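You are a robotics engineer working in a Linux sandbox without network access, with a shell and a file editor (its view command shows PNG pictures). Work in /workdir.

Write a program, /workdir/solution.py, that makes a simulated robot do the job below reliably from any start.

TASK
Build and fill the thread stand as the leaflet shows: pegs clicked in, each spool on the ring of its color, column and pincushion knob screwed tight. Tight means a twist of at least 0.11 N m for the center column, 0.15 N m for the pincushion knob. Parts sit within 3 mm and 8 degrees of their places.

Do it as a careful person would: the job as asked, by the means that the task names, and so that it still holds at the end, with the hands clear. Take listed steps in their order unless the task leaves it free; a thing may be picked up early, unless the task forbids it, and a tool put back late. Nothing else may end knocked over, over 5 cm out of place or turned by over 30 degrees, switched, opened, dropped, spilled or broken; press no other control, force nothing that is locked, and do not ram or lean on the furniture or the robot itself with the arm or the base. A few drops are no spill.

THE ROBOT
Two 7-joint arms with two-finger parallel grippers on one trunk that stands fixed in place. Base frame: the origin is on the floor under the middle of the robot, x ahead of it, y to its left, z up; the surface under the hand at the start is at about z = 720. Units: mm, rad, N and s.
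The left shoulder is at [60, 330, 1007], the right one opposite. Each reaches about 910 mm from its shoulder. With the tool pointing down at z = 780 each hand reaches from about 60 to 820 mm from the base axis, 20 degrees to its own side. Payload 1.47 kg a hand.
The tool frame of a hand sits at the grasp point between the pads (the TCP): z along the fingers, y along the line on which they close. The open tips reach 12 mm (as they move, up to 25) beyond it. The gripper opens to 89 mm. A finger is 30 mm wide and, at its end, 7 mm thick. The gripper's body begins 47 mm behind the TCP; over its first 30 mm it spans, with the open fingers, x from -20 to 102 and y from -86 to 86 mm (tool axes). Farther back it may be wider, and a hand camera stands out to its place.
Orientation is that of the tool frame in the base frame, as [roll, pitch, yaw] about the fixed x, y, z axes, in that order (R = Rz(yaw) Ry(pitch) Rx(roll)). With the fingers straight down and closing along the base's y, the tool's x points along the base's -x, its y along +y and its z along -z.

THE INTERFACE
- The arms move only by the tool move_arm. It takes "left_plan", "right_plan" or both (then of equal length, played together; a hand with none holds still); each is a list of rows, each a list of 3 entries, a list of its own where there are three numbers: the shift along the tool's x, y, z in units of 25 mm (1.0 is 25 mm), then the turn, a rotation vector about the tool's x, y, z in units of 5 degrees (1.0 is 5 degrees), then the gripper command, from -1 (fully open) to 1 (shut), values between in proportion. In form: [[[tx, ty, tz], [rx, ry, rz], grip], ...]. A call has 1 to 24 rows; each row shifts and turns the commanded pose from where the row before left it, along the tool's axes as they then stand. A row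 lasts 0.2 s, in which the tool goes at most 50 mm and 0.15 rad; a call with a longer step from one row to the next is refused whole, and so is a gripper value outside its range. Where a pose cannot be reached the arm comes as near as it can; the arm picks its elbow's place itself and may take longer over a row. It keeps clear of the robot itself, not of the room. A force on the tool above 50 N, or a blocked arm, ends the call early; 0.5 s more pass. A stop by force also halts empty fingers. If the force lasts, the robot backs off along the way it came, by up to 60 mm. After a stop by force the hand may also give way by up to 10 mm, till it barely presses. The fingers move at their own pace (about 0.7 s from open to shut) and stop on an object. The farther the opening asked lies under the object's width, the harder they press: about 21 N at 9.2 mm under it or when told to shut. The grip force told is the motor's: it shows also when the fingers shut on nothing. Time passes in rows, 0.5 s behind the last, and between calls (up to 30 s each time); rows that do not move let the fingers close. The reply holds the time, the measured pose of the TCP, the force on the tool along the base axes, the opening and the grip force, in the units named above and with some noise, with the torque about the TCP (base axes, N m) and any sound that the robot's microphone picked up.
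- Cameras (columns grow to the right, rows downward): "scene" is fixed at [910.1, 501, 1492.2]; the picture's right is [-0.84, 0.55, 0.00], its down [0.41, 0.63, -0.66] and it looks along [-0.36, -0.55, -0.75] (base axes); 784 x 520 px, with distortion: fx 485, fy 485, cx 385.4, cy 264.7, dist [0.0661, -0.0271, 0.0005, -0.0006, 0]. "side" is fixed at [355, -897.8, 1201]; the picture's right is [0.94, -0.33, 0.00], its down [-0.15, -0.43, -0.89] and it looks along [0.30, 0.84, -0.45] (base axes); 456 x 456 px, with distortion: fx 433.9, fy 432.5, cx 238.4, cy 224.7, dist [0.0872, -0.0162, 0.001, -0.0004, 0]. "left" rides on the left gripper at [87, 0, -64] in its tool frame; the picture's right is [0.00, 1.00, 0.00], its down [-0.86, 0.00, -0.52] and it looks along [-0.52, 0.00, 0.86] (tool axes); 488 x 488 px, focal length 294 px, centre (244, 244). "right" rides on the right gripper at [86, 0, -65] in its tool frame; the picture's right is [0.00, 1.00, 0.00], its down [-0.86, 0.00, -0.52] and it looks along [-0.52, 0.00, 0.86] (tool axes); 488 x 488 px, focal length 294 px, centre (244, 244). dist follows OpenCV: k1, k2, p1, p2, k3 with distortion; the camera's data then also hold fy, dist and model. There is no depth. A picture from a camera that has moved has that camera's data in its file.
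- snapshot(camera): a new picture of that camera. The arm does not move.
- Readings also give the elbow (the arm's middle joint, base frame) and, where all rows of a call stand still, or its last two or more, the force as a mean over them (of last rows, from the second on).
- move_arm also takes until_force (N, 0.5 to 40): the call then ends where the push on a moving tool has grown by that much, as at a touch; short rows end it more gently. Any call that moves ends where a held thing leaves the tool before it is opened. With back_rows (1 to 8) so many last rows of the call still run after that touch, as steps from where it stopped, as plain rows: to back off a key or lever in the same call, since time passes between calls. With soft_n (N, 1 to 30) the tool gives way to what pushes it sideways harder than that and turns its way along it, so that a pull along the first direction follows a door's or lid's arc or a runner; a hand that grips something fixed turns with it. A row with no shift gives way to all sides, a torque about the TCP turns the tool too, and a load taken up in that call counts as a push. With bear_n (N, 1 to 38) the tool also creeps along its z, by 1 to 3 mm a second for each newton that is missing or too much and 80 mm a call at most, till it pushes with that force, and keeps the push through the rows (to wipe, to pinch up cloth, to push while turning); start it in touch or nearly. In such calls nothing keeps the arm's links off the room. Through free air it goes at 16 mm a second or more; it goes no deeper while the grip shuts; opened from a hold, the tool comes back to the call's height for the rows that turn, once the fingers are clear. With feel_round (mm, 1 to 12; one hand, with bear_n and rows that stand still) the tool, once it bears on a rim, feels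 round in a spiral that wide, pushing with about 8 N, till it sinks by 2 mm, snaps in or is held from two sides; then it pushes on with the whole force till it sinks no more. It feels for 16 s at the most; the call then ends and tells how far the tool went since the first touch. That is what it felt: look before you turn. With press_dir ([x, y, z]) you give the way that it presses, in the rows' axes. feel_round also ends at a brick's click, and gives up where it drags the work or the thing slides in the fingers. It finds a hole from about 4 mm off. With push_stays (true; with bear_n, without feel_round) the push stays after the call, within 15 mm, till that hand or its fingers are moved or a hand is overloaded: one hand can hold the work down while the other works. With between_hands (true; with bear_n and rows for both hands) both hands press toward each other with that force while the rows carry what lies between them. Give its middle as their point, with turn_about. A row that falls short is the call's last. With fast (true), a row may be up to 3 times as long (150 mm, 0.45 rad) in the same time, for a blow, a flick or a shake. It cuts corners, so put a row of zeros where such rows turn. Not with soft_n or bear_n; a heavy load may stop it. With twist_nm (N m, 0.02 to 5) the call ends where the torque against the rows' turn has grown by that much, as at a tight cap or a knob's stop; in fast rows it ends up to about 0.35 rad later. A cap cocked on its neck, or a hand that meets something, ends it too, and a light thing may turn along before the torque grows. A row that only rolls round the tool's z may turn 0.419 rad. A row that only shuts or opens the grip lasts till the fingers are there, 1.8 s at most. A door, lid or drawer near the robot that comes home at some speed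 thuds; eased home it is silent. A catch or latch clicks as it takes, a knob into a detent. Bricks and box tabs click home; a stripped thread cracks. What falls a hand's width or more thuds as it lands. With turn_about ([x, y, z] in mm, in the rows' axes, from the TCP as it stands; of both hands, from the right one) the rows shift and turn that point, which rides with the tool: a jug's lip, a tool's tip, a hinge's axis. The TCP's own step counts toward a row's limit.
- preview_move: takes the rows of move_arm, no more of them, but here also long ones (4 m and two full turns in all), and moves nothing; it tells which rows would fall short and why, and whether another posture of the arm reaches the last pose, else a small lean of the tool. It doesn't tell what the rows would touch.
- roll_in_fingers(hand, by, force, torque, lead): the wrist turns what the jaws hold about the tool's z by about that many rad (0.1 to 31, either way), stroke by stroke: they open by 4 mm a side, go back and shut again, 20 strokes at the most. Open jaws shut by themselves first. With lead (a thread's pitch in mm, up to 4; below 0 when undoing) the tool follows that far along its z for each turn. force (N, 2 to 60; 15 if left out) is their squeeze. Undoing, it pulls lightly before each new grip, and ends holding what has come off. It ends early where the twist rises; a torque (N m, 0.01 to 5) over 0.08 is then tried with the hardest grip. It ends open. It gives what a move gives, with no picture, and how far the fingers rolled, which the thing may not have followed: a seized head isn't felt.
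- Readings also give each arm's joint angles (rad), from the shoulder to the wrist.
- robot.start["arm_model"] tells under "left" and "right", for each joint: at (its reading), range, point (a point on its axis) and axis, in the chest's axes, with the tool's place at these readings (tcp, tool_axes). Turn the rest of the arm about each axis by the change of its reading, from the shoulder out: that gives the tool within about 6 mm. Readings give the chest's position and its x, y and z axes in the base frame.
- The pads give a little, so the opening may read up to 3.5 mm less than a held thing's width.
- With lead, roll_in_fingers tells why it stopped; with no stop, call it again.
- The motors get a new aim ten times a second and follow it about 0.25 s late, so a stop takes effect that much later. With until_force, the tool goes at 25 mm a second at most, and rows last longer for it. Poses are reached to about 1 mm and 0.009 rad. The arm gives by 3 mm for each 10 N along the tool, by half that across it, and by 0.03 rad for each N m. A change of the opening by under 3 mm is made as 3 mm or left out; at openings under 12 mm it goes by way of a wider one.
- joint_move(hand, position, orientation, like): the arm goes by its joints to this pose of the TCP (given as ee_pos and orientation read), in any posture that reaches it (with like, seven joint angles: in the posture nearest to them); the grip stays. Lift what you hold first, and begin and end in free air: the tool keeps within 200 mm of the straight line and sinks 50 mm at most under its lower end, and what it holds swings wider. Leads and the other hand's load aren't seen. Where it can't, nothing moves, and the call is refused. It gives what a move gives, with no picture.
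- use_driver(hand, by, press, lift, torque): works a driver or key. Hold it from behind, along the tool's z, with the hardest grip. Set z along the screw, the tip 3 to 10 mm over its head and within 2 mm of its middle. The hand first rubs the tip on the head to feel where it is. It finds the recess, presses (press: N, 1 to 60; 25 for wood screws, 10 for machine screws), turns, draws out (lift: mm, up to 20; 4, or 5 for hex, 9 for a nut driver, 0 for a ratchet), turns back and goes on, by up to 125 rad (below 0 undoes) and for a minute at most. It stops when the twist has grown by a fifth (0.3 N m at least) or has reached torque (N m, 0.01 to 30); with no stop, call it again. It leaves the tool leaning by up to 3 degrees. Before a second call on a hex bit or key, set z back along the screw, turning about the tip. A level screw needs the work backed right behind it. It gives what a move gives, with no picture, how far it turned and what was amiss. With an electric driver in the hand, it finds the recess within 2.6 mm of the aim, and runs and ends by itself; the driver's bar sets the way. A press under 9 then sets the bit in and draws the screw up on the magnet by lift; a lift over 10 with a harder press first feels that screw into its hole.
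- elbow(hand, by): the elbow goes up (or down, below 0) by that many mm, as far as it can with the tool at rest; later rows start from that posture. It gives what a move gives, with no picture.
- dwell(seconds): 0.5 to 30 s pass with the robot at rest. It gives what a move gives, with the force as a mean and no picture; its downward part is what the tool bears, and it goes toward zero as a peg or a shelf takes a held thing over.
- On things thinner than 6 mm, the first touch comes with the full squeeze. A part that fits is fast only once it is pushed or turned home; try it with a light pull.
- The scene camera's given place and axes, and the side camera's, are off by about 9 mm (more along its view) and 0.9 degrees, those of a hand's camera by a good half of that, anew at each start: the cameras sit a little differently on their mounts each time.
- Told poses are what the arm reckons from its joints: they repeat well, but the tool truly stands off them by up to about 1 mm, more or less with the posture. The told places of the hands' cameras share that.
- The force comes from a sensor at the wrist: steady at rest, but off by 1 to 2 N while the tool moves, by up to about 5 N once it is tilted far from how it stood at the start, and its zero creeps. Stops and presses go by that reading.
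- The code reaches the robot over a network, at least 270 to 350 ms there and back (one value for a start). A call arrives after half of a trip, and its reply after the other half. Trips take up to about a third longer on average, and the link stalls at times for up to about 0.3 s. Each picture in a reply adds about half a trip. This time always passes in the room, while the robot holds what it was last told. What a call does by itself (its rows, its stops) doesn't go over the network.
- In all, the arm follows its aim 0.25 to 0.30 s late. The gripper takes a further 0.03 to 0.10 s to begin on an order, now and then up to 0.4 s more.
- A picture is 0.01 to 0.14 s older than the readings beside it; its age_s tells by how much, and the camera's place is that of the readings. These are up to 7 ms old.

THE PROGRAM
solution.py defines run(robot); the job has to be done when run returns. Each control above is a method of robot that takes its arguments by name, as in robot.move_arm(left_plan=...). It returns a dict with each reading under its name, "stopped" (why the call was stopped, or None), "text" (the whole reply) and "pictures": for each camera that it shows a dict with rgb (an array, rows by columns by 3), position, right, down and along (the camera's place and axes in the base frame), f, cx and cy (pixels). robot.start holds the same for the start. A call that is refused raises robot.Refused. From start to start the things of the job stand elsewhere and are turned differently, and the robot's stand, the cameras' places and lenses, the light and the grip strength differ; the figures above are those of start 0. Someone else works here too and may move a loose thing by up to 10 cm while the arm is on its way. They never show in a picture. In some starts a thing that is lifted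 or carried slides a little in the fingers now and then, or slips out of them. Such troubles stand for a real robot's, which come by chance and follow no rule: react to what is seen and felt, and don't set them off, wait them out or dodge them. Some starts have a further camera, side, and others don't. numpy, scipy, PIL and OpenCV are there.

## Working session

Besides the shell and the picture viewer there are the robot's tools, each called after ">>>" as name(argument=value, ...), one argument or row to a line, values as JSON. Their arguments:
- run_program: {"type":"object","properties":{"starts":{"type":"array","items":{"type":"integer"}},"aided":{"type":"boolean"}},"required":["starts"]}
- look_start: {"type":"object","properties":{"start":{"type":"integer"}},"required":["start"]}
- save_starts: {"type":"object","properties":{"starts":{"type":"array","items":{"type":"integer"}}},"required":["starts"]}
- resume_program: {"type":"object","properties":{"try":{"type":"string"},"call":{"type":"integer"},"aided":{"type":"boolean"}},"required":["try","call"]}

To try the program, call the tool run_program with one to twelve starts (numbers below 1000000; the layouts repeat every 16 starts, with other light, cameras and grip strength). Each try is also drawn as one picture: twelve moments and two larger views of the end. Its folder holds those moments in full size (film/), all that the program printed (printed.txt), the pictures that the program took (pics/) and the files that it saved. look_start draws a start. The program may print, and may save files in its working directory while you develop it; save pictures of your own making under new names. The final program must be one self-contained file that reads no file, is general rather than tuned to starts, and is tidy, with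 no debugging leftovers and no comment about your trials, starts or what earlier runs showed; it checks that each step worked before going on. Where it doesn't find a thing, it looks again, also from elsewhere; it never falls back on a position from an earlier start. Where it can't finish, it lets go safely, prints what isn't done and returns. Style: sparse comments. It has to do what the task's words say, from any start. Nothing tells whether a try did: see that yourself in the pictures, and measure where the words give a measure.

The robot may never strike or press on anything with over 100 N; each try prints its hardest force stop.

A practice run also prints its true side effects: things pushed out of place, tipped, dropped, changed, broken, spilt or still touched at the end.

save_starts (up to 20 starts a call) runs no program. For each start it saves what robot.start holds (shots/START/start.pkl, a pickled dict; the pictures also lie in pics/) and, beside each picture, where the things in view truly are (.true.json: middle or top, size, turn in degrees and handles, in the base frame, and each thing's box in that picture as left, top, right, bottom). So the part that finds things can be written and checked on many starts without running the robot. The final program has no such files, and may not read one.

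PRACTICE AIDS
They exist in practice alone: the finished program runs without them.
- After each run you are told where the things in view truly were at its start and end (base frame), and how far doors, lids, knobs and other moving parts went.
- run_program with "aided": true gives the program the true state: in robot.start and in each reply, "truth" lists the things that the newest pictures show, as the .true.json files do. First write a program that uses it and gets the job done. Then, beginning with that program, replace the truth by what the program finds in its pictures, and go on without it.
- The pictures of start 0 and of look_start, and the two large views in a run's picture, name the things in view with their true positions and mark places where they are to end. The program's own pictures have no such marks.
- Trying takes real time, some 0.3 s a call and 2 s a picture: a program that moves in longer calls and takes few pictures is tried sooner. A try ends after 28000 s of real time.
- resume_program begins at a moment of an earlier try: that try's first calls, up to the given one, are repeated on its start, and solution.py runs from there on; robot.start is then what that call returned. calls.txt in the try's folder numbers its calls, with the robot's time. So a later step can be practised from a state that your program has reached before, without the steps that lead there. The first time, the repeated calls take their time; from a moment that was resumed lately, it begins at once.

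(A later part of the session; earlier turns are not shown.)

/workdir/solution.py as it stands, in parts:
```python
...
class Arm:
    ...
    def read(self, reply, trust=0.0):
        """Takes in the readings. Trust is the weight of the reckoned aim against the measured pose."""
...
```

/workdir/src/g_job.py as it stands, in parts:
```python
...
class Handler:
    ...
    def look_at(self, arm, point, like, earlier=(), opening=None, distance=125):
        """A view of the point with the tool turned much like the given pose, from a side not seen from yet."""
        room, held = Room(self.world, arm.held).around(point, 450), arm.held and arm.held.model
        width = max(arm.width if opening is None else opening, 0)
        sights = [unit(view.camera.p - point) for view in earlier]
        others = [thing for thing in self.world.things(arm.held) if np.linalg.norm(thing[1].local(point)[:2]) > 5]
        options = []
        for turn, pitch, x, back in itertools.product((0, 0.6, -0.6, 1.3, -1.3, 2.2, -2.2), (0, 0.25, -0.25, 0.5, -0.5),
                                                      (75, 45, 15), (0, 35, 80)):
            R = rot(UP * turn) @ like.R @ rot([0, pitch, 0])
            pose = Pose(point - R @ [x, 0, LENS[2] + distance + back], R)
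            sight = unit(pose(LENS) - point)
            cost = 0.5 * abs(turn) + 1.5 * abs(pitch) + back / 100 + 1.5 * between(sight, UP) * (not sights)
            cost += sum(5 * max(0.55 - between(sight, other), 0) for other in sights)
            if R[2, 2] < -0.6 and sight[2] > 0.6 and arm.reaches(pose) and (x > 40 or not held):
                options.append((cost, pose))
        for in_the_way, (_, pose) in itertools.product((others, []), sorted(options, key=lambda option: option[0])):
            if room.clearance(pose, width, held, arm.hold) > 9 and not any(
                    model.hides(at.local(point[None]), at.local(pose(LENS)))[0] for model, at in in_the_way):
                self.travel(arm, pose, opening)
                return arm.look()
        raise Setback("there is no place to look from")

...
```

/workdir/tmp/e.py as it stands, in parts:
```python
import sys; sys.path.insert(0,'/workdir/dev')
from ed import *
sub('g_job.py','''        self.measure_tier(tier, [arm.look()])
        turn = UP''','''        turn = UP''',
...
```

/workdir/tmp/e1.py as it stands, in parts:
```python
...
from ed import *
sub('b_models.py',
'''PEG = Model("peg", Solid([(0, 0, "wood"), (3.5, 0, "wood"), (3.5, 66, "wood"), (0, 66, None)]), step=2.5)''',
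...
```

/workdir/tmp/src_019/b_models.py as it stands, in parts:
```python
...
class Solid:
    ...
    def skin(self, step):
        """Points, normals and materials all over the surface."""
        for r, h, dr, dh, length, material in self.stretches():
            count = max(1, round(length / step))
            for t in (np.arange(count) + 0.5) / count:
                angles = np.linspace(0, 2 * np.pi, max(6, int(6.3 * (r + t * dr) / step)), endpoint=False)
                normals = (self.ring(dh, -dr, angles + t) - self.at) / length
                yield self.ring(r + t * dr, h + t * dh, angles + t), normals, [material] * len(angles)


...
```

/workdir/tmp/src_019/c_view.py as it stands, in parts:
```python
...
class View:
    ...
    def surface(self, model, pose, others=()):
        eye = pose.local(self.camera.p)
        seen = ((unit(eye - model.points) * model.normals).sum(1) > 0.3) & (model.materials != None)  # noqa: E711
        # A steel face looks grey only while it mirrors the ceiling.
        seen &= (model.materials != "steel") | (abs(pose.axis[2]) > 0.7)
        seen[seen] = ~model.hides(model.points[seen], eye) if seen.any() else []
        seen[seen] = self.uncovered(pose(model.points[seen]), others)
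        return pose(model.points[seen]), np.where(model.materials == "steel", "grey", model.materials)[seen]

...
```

```bash
cd /workdir && cat src/d_world.py
```

```text
# ---------------------------------------------------------------- the work place

TABLE_GUESS, MAT_THICKNESS = 720.0, 6.0
LEAFLET_SLOPE, LEAFLET_HEIGHT, LEAFLET_WIDTH = np.radians(60), 260.0, 420.0
AREA = np.array([[380.0, -660.0], [960.0, 660.0]])


def convincing(model, pose, score, seen_before=False):
    """A spool or a peg needs a good match, as a ring or a rim on wood looks somewhat like one."""
    stray_peg = model is PEG and (pose.tilt > 0.5 or not seen_before)
    return score + 0.05 * seen_before > (0.5 if stray_peg else 0.45 if model.kind == "spool" else 0.3)


def on_plane(view, pixel, z):
    ray = view.camera.R @ np.r_[(np.asarray(pixel) - view.centre) / view.f, 1]
    return view.camera.p + ray * (z - view.camera.p[2]) / min(ray[2], -0.05)


def spot_rings(view, z):
    """The base's rough pose in one view, and the pixels of the rings that agree with it."""
    blobs = []
    for color in COLORS:
        mask = cv2.morphologyEx(np.uint8(view.labels == LABEL[color]), cv2.MORPH_OPEN, np.ones((3, 3)))
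        _, _, stats, centres = cv2.connectedComponentsWithStats(mask)
        blobs += [(color, c, on_plane(view, c, z)) for c, s in zip(centres[1:], stats[1:]) if s[4] > 150]
    best = None, {}
    for (first, _, a), (second, _, b) in itertools.combinations(blobs, 2):
        seen, known = b - a, RINGS[second] - RINGS[first]
        scale = np.linalg.norm(seen) / max(np.linalg.norm(known), 1)
        if first == second or abs(scale - 1) > 0.25:
            continue
        zoom = [scale, scale, 1]
        pose = standing([0, 0, 0], np.arctan2(seen[1], seen[0]) - np.arctan2(known[1], known[0]))
        pose = pose.shifted((a + b) / 2 - pose((RINGS[first] + RINGS[second]) / 2 * zoom))
        agree = {color: pixel for color, pixel, at in blobs if np.linalg.norm(pose(RINGS[color] * zoom) - at) < 8}
        around = view.label(pose([108 * scale * heading(angle) for angle in range(19)]))
        if len(agree) > max(3, len(best[1])) and (around == LABEL["mat"]).sum() > 0.4 * (around != UNSEEN).sum():
            best = pose, agree
    return best


def calibrate(views, z, felt):
    """The camera's error on its mount and the base's pose, from views of the rings. None if they don't agree."""
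    sights = [(view, *spot_rings(view, z + BASE_HEIGHT)) for view in views]
    sights = [sight for sight in sights if sight[2]]
    if len(sights) < 4:
        return None
    start = np.r_[np.zeros(6), sights[0][1].p, sights[0][1].yaw]
    slack = np.r_[[10] * 3, [0.02] * 3, 100, 100, 10, 1]

    def base_at(x):
        return standing([*x[6:8], z if felt else x[8]], x[9])

    def solve(guess, marks, scale):
        def errors(x):
            parts = [(x - start) / slack]
            for view, points, pixels, normals in marks:
                view.correct(x[:6])
                error = view.project(base_at(x)(points)) - pixels
                parts.append(error.ravel() if normals is None else (error * normals).sum(1))
            return np.concatenate(parts)
        return least_squares(errors, guess, loss="cauchy", f_scale=scale, x_scale=slack).x

    x = solve(start, [(view, [RINGS[c] for c in rings], np.array(list(rings.values())), None)
                      for view, _, rings in sights], 3.0)
    spokes = np.array([heading(angle) for angle in np.linspace(0, 2 * np.pi, 40, endpoint=False)] * 6)
    points = np.repeat(list(RINGS.values()), 40, 0) + RING_RADIUS * spokes
    inner = np.hypot(*points[:, :2].T) < 76
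    points, tangents = points[inner], np.cross(UP, spokes[inner])
    for reach in (6, 4, 3, 2):
        base, marks, misfits = base_at(x), [], []
        for view, _, _ in sights:
            view.correct(x[:6])
            normals = view.normals(base(points), tangents @ base.R.T)
            offsets, weights = view.edges(base(points), normals, reach)
            pixels = view.project(base(points)) + offsets[:, None] * normals
            marks.append((view, points, pixels, normals * weights[:, None]))
            misfits.append(np.median(np.abs(offsets) + 2 * (weights < 0.3)))
        x = solve(x, marks, 0.4)
    log("misfits", np.round(misfits, 2))  # dbg
    return (x[:6], base_at(x)) if max(misfits[-4:]) < 2 else None


def floor_cells(step, z):
    xs, ys = (np.arange(lo, hi, step) for lo, hi in AREA.T)
    return np.stack(np.broadcast_arrays(xs[:, None], ys, z), -1)


def share_showing(views, material, cells):
    labels = np.array([view.label(cells) for view in views])
    return (labels == LABEL[material]).sum(0) / np.maximum((labels != UNSEEN).sum(0), 1)


def largest_patch(mask):
    count, patches, stats, _ = cv2.connectedComponentsWithStats(
        cv2.morphologyEx(np.uint8(mask), cv2.MORPH_OPEN, np.ones((3, 3))))
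    return patches == (1 + stats[1:, 4].argmax() if count > 1 else -1)


@dataclass(eq=False)
class Part:
    model: Model
    pose: Pose = None
    seat: object = None
    inspected: bool = False
    misses: tuple = ()
    views: tuple = ()

    @property
    def name(self):
        return f"{self.model.color} spool" if self.model.color else self.model.kind

    @property
    def centre(self):
        return self.pose(self.model.middle)


class World:
    """What stands where."""

    def __init__(self, base, views):
        self.base = base
        self.mat_z = base.p[2]
        self.table_z = self.mat_z - MAT_THICKNESS
        cells = floor_cells(2.0, self.mat_z)
        patch = largest_patch(share_showing(views, "mat", cells) > 0.5)
        centre, size, angle = cv2.minAreaRect(np.float32(cells[patch][:, :2]))
        self.mat, self.mat_size = standing([*centre, self.mat_z], np.radians(angle)), np.array(size) + 2
        self.leaflet = self.find_leaflet(views)
        self.leaflet_points = self.cover_leaflet()
        self.holders, self.parts, self.phantoms = [], [], []

    def find_leaflet(self, views):
        """The leaflet's lower edge: behind the base, the line where the table's wood gives way to bluer paper."""
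        cells = np.stack(np.broadcast_arrays(np.arange(110, 270, 2.0)[:, None], np.arange(-450, 450, 6.0), 0.0), -1)
        best = 0.06, None
        for yaw in np.radians(np.arange(-14, 15)):
            frame, steps, counts = standing([*self.base.p[:2], self.table_z], yaw), 0, 0
            for view in views:
                index = view.index(frame(cells))
                blueness = 2 * np.log(view.smooth[index][..., 2] / view.smooth[index][..., 0])
                seen = ~np.isin(view.labels[index], [UNSEEN, LABEL["mat"]])
                seen = seen[4:] & seen[:-4]
                steps, counts = steps + np.clip(blueness[4:] - blueness[:-4], -0.1, 0.4) * seen, counts + seen
            window = int(LEAFLET_WIDTH / 6) + 1, 3
            steps = cv2.blur(steps / np.maximum(counts, 1), window, borderType=cv2.BORDER_CONSTANT)
            if steps.max() > best[0]:
                best = steps.max(), Pose(frame(cells[2:][np.unravel_index(steps.argmax(), steps.shape)]), frame.R)
        log("leaflet", round(best[0], 2))  # dbg
        return best[1]

    def cover_leaflet(self):
        if self.leaflet is None:
            return np.zeros((0, 3))
        half, points = LEAFLET_WIDTH / 2, []
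        for z in np.arange(0, LEAFLET_HEIGHT, 6.0):
            x = z / np.tan(LEAFLET_SLOPE)
            points += [(x, y, z) for y in np.linspace(-half, half, 60)]
            points += [(back, y, z) for back in np.arange(x, 200, 12) for y in (-half, half)]
        return self.leaflet(points)

    def on_leaflet(self, points):
        if self.leaflet is None:
            return np.zeros(points.shape[:-1], bool)
        q = self.leaflet.local(points)
        return (q[..., 0] > 0) & (np.abs(q[..., 1]) < LEAFLET_WIDTH / 2)

    def inside_mat(self, points):
        return (self.mat_size / 2 - np.abs(self.mat.local(points)[..., :2])).min(-1)

    def ground(self, points, margin=0.0):
        """The height of whatever lies under the points: table, mat, base or tier."""
        out = np.linalg.norm((points - self.base.p)[..., :2], axis=-1) - margin
        tier = (COLUMN_SHOULDER + DISC) * any(part.seat for part in self.parts if part.model is TIER)
        return (self.table_z + MAT_THICKNESS * (self.inside_mat(points) > -margin)
                + BASE_HEIGHT * (out < BASE.radius) + tier * (out < TIER.radius))

    def sunk(self, points):
        return (self.ground(points, -4) - points[:, 2]).max()

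    def things(self, *left_out):
        return ([(BASE, self.base)] + [(HOLDER, pose) for pose in self.holders]
                + [(part.model, part.pose) for part in self.parts if part.pose and part not in left_out])

    def holder_of(self, pose):
        return next((holder for holder in self.holders if np.linalg.norm(holder.p - pose.p) < 6), None)

    def empty_holders(self):
        taken = [self.holder_of(part.pose) for part in self.parts if part.pose]
        return [holder for holder in self.holders if not any(holder is other for other in taken)]

    def move_base(self, pose):
        for part in self.parts:
            if part.seat:
                part.pose = pose @ self.base.inverse() @ part.pose
        self.base = pose

    def level_under(self, model, pose):
        """The height of the ground that bears the part, or None where it may tip over an edge or sink into a hole."""
        if model is PEG and any(np.hypot(*(self.base(at) - pose(PEG.middle))[:2]) < 3 for at in RINGS.values()):
            return None
        level = self.ground(pose(model.hull), 2).max()
        return level if self.ground(pose(model.points.mean(0)), -3) > level - 1 else None

    def settle(self, model, pose, views, others=(), radius=5.0):
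        """Measures a loose part. A lying column is tried both ways round, as its rod is hard to make out."""
        fits = [self.fit_at_rest(model, pose, views, others, radius)]
        if model is COLUMN and pose.tilt > 1:
            fits.append(self.fit_at_rest(model, fits[0][0] @ Pose(UP * COLUMN_SHOULDER, DOWN), views, others, 5))
            fits = [(pose, score * np.clip(rod_contrast(pose, views) / 2, 0.3, 1)) for pose, score in fits]
        pose, score = max(fits, key=lambda hit: hit[1])
        return pose, score - (self.doubt_of_peg(pose, views, others) if model is PEG and abs(pose.axis[2]) < 0.9 else 0)

    def doubt_of_peg(self, pose, views, others):
        """Many a wooden edge looks like a lying peg. A true one has ends, and rests on both sides of its middle."""
        axis = pose(np.linspace(0, PEG.height, 12)[:, None] * UP)
        borne = axis[:, 2] - self.ground(axis, 3) < PEG.radius + 2.5
        for model, at in others:
            if model is not BASE:
                borne |= np.linalg.norm(axis[:, None] - at(model.cloud), axis=-1).min(1) < PEG.radius + 4
        further = [pose.shifted(side * PEG.height * pose.axis) for side in (-1, 1)]
        if self.ground(pose.p, 40) > self.mat_z + 1:
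            further += [pose.turned(side * 0.8 * UP, self.base.p) for side in (-1, 1)]
        endless = max(match(PEG, other, views, grid(2), others).max() for other in further)
        log("   doubt", pose(PEG.middle).round(), round(np.degrees(pose.tilt)), round(endless, 2), borne * 1)  # dbg
        return max(endless - 0.3, 0) + 0.15 * (not (borne[:7].any() and borne[5:].any()))

    def fit_at_rest(self, model, guess, views, others, radius):
        """On even ground a part stands or lies level, unless it clearly leans on something."""
        pose, score = track(model, guess, views, [8, 8, 4, 0.2, 0.2, 0.3], others, grid(radius))
        fits = []
        for near in (pose, guess.shifted(pose(model.middle) - guess(model.middle)))[:1 + (model is KNOB)]:
            rest = min(rest_tilts(model), key=lambda tilt: abs(tilt - near.tilt))
            flat = near.turned(unit(np.cross(UP, near.axis)) * (rest - near.tilt), near(model.middle))
            level = self.level_under(model, flat)
            if level is not None:
                flat = flat.shifted(UP * (level - flat(model.hull)[:, 2].min()))
                fits.append(track(model, flat, views, [8, 8, 0.3, 0.003, 0.003, 0.3], others, grid(3)))
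        fits = [fit for fit in fits if not any(overlap(model, fit[0], HOLDER, holder) for holder in self.holders)]
        credit = 0.8 - 0.04 * max(self.sunk(pose(model.hull)) - 2, 0) if fits else 1
        return max(fits + [(pose, score * credit)], key=lambda hit: hit[1])

    def search(self, model, views, others, count=1, near=None, radius=130):
        """Up to count places where the views show such a part, best first."""
        def possible(pose):
            sunk = self.sunk(pose(model.solids[0].core())) > 4 + 4 * (model is not PEG)
            table_edge = model is PEG and self.inside_mat(pose(PEG.middle)) < -65 * (pose.tilt > 0.5)
            return not (sunk or table_edge or any(overlap(model, pose, *other) for other in others)) and any(
                view.shows(model, pose, others) > 0.4 for view in closest_views(views, pose(model.middle)))

        plain = Model("tier", model.solids[0], step=model.step) if model is TIER else model
        found, others = [], list(others)
        hints = (self.peg_hints([view.without(others) for view in views], near, radius) if model is PEG
                 else self.hints(plain, views, near, radius))
        for pose in best_hints(model, hints, 5 + 4 * count, possible):
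            close = closest_views(views, pose(model.middle))
            if model is TIER:
                pose, _ = self.settle(plain, pose, close, others)
                pose = max((pose @ standing([0, 0, 0], yaw) for yaw in np.radians(np.arange(0, 90, 3))),
                           key=lambda turned: match(model, turned, close)[0])
            found.append(self.settle(model, pose, close, others, 3.0))
        chosen = []
        for pose, score in sorted(found, key=lambda hit: self.refuted(model, hit[0]) - hit[1]):
            if len(chosen) < count and convincing(model, pose, score) and possible(pose):
                chosen.append((pose, score))
                others.append((model, pose))
        return chosen

    def forget(self, part):
        """Notes that the part isn't where it seemed to be, and returns that place."""
        spot, part.pose = part.centre, None
        self.phantoms.append((part.model, spot))
        return spot

    def refuted(self, model, pose):
        """How often a close look has shown no such part at this place."""
        return sum(kind is model and np.linalg.norm(pose(model.middle) - at) < 8 for kind, at in self.phantoms)

    def hints(self, model, views, near, radius):
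        """Rough poses at rest, with their matches, wherever the views show the part's colour."""
        spacing = 48 if model.kind == "tier" else 24
        for spot in self.likely_spots(model, views, spacing, near is None):
            if near is not None and np.linalg.norm((spot - near)[:2]) > radius + spacing:
                continue
            places = spot + grid(0.72 * spacing, 2.4)
            places[:, 2] = self.ground(places)
            places = places[~self.on_leaflet(places)]
            close = closest_views(views, spot + UP * self.ground(spot))
            for pose in rest_poses(model) if len(places) else ():
                scores = match(model, pose.shifted(places[len(places) // 2]), close, places - places[len(places) // 2])
                yield scores.max(), pose.shifted(places[scores.argmax()])

    def peg_hints(self, views, near, radius):
        """A peg may also be in a hole or lean on things: what a single view shows is tried at each slope and depth."""
        def inner(pose):
            return pose.tilt > 1 and self.inside_mat(pose(PEG.middle)) > 12

        yield from self.hints(PEG, views, near, radius)
        for pose in [standing(self.base(at) - 8 * UP) for at in RINGS.values()]:
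            yield match(PEG, pose, views)[0], pose
        for view in views if len(views) > 1 else ():
            for pose in best_hints(PEG, self.hints(PEG, [view], near, radius), 5, inner):
                centre = pose(PEG.middle)
                sight, close = unit(view.camera.p - centre), closest_views(views, centre)
                for slope in np.radians(range(-63, 64, 7)):
                    turned = pose.turned(slope * unit(np.cross(pose.axis, sight)), centre)
                    shifts = np.mgrid[-20:45:2.5, -12:13:3].reshape(2, -1).T @ [sight, turned.axis]
                    scores = match(PEG, turned, close, shifts)
                    yield scores.max(), turned.shifted(shifts[scores.argmax()])

    def likely_spots(self, model, views, spacing, far_and_wide):
        material = model.color or {"column": "walnut", "knob": "pink", "bobbin": "grey"}.get(model.kind, "wood")
        cells = floor_cells(3.0, 0.0)
        height = 45 if model is RACKED_PEG else {"knob": 22, "spool": 15}.get(model.kind, 4)
        cells[..., 2] = self.ground(cells) + height
        share = share_showing(views, material, cells) * ~self.on_leaflet(cells)
        if model.kind == "peg":
            share = share * (self.inside_mat(cells) > (0 if far_and_wide else -70))
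        share = cv2.blur(share, (2, 2) if model.kind == "peg" else (3, 3))
        size = spacing // 3
        best = cv2.dilate(share, np.ones((size, size)), anchor=(size // 2, size // 2))[::size, ::size]
        spots = cells[::size, ::size] * [1, 1, 0]
        if model is RACKED_PEG or model.kind == "tier" and far_and_wide:
            best[np.linalg.norm((spots - self.base.p)[..., :2], axis=-1) < BASE.radius - 20] = 0
        return spots[best > 0.4]


def best_hints(model, hints, count, possible):
    """The poses of the best hints, without near repeats."""
    chosen = []
    for score, pose in sorted(hints, key=lambda hint: -hint[0]):
        if len(chosen) == count or score < 0.1:
            break
        alike = [between(pose.axis, old.axis) for old in chosen
                 if np.linalg.norm(old(model.middle) - pose(model.middle)) < 14]
        if len(alike) < 3 and min(alike, default=1) > 0.4 and possible(pose):
            chosen.append(pose)
    return chosen


def closest_views(views, point, count=4):
    showing = [view for view in views if (view.label(point + grid(10, 10)) != UNSEEN).any()]
    return sorted(showing, key=lambda view: np.linalg.norm(view.camera.p - point))[:count]


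def rod_contrast(column, views):
    """How much the place of the column's rod differs in colour from both of its sides."""
    axis, contrasts = column(np.arange(COLUMN_SHOULDER + 5, COLUMN.height - 2)[:, None] * UP), []
    for view in views:
        across = unit(np.cross(column.axis, view.camera.p - axis))
        points = axis + np.array([-6, -1.5, 0, 1.5, 6])[:, None, None] * across
        shade = view.smooth[view.index(points)]
        difference = np.linalg.norm(shade[1:-1] - shade[[0, -1], None], axis=-1).mean(1).min(0)
        contrasts += list(difference[(view.label(points) != UNSEEN).all(0)])
    return np.median(contrasts) if len(contrasts) > 5 else 1.6


def rest_tilts(model):
    return {RACKED_PEG: [0], KNOB: [0, 1.12], COLUMN: [0, 1.585]}.get(
        model, [0] if model.kind == "tier" else [0, np.pi / 2, np.pi])


def grounded(model, tilt, turn):
    """The part tilted and just touching the ground, with its middle over the origin."""
    pose = Pose(np.zeros(3), rot(UP * np.radians(turn)) @ rot([0, tilt, 0]))
    return pose.shifted(-pose(model.middle) * [1, 1, 0] - UP * pose(model.hull)[:, 2].min())


def rest_poses(model):
    """The ways in which a part can stand or lie."""
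    turns = {COLUMN: range(0, 360, 12), KNOB: range(0, 360, 30), PEG: range(0, 180, 6)}.get(model, range(0, 180, 15))
    return [grounded(model, tilt, turn) for tilt in rest_tilts(model)[:2] for turn in (turns if tilt else [0])]


def overlap(model, pose, other, other_pose):
    distance = np.linalg.norm(pose(model.middle) - other_pose(other.middle))
    if distance > model.size + other.size or other is HOLDER and model.kind == "peg" and abs(pose.axis[2]) > 0.9:
        return False
    if model.kind == "spool" and other is PEG and np.abs(other_pose.local(pose([0 * UP, 40 * UP]))[:, :2]).max() < 2.5:
        return False
    if model is other and distance < 1.5 * min(model.radius, model.height / 2):
        return True
    return any(b.solids[0].contains(q.local(p(a.solids[0].core())), 0).mean() > 0.2
               for a, p, b, q in ((model, pose, other, other_pose), (other, other_pose, model, pose)))
```

```bash
cd /workdir && python3 - <<'EOF'
import sys; sys.path.insert(0,'/workdir/dev'); from ed import *
sub('c_view.py','& (model.materials != None)  # noqa: E711','& np.not_equal(model.materials, None)')
sub('g_job.py','''        for turn, pitch, x, back in itertools.product((0, 0.6, -0.6, 1.3, -1.3, 2.2, -2.2), (0, 0.25, -0.25, 0.5, -0.5),
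                                                      (75, 45, 15), (0, 35, 80)):
''','''        for turn, pitch, x, back in itertools.product((0, 0.6, -0.6, 1.3, -1.3, 2.2, -2.2),
                                                      (0, 0.25, -0.25, 0.5, -0.5), (75, 45, 15), (0, 35, 80)):
''')
EOF
python3 dev/build.py final && awk 'length>120{print FILENAME": "FNR": "length}' solution.py; grep -n "log(\|log_\|dbg\|dev_skip\|open(" solution.py; python3 - <<'EOF'
import ast,re,collections
s=open('/workdir/solution.py').read(); t=ast.parse(s)
words=collections.Counter(re.findall(r'[A-Za-z_]\w*',s))
print([w for w,c in words.items() if c==1 and any(isinstance(n,(ast.FunctionDef,ast.ClassDef)) and n.name==w or isinstance(n,ast.Name) and n.id==w and isinstance(n.ctx,ast.Store) or isinstance(n,ast.Attribute) and n.attr==w and isinstance(n.ctx,ast.Store) for n in ast.walk(t))])
for f in ast.walk(t):
    if isinstance(f,ast.FunctionDef):
        st={n.id for n in ast.walk(f) if isinstance(n,ast.Name) and isinstance(n.ctx,ast.Store)}|{a.arg for a in f.args.args}
        ld={n.id for n in ast.walk(f) if isinstance(n,ast.Name) and isinstance(n.ctx,ast.Load)}
        if st-ld-{'_','self'}: print(f.name,st-ld-{'_','self'})
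import numpy as np
ns={}; exec(s,ns)
for m in ('BASE','BOBBIN','TIER','PEG','KNOB','COLUMN','RACKED_PEG'):
    M=ns[m]; print(m,M.materials.dtype,(np.not_equal(M.materials,None)==(M.materials!=None)).all())
for c,M in ns['SPOOLS'].items(): print(c,M.materials.dtype,(np.not_equal(M.materials,None)==(M.materials!=None)).all())
EOF
grep -n "#" solution.py
```

```text
2053 lines
267:    logs = np.log(cv2.GaussianBlur(rgb.astype(np.float32), (0, 0), 0.7) + 6)
418:    return edge * np.exp((weights * np.log(shares)).sum(0) / weights.sum(0))
599:                blueness = 2 * np.log(view.smooth[index][..., 2] / view.smooth[index][..., 0])
['__call__', '__matmul__', 'run']
BASE object True
BOBBIN object True
TIER object True
PEG <U4 True
KNOB <U6 True
COLUMN object True
RACKED_PEG object True
yellow <U6 True
orange <U6 True
red <U4 True
purple <U6 True
blue <U4 True
green <U5 True
87:# ---------------------------------------------------------------- the parts
213:# ---------------------------------------------------------------- the gripper's shape
244:# ---------------------------------------------------------------- pictures
246:# Each material is a line of (red/green, blue/green, brightness), as logarithms and relative to the mat.
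373:        # A steel face looks grey only while it mirrors the ceiling.
393:# ---------------------------------------------------------------- finding and measuring parts
460:# ---------------------------------------------------------------- the work place
843:# ---------------------------------------------------------------- the arms
849:SAG, SPREAD = 0.9, 0.3  # mm that the outstretched arm gives upward and outward for each newton of push
1072:# ---------------------------------------------------------------- grasps and paths
1109:        # A short part is held near the pads' lower corner, where they reach farthest down its side.
1343:# ---------------------------------------------------------------- handling loose parts
1361:    # ---- moving about
1400:    # ---- looking
1554:    # ---- picking up
1574:            # A bobbin on its rim is too short to be stood up in the fingers, but it falls flat when let go half way.
1628:        # The fingers stay as far out of the picture as the neighbours allow.
1636:        # The fingers would ride up over a lying peg or rod unless they go right down to the ground.
1695:    # ---- setting down
1745:# ---------------------------------------------------------------- building the stand
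1748:TWISTS = {COLUMN: (0.25, 0.15), KNOB: (0.21, 0.18)}  # aimed at and enough; the column is to stay put under the knob
1857:            # The knob drops only a little way onto the rod, so the rod's tip is felt first, beside the hole.
```

```bash
cd /workdir && python3 - <<'EOF'
import sys; sys.path.insert(0,'/workdir/dev'); from ed import *
sub('c_view.py','& np.not_equal(model.materials, None)','& (model.materials != "")')
sub('b_models.py','normals, [material] * len(angles)','normals, [material or ""] * len(angles)')
EOF
grep -n "materials" src/*.py; python3 dev/build.py final && awk 'length>120{print FILENAME": "FNR": "length}' solution.py; cd dev && timeout 500 python3 t18.py 48 2>&1 | head -3; rm -rf ../tmp/src_020; cp -r ../src ../tmp/src_020
```

```text
src/b_models.py:11:        self.materials = [node[2] for node in profile]
src/b_models.py:26:            yield self.r[i], self.h[i], dr, dh, np.hypot(dr, dh), self.materials[i]
src/b_models.py:55:        """Points, normals and materials all over the surface."""
src/b_models.py:71:        points, normals, materials = zip(*(piece for s in solids for piece in s.skin(step)))
src/b_models.py:73:        self.materials = np.concatenate(materials)
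src/c_view.py:81:    """One picture of a hand camera, with its materials and edges."""
src/c_view.py:160:        seen = ((unit(eye - model.points) * model.normals).sum(1) > 0.3) & (model.materials != "")
src/c_view.py:162:        seen &= (model.materials != "steel") | (abs(pose.axis[2]) > 0.7)
src/c_view.py:165:        return pose(model.points[seen]), np.where(model.materials == "steel", "grey", model.materials)[seen]
src/c_view.py:192:        points, materials = view.surface(model, pose, others)
src/c_view.py:193:        for material in set(materials):
src/c_view.py:194:            chosen = points[materials == material]
2053 lines
48 19 41s 0 0 1 1 0 2 2 2 0 3 0 1 0 2 2 2 0 2 0
   false pegs [] 18
   false pegs [([433.0, -387.0, 722.0], 90, 0.5)] 17
```

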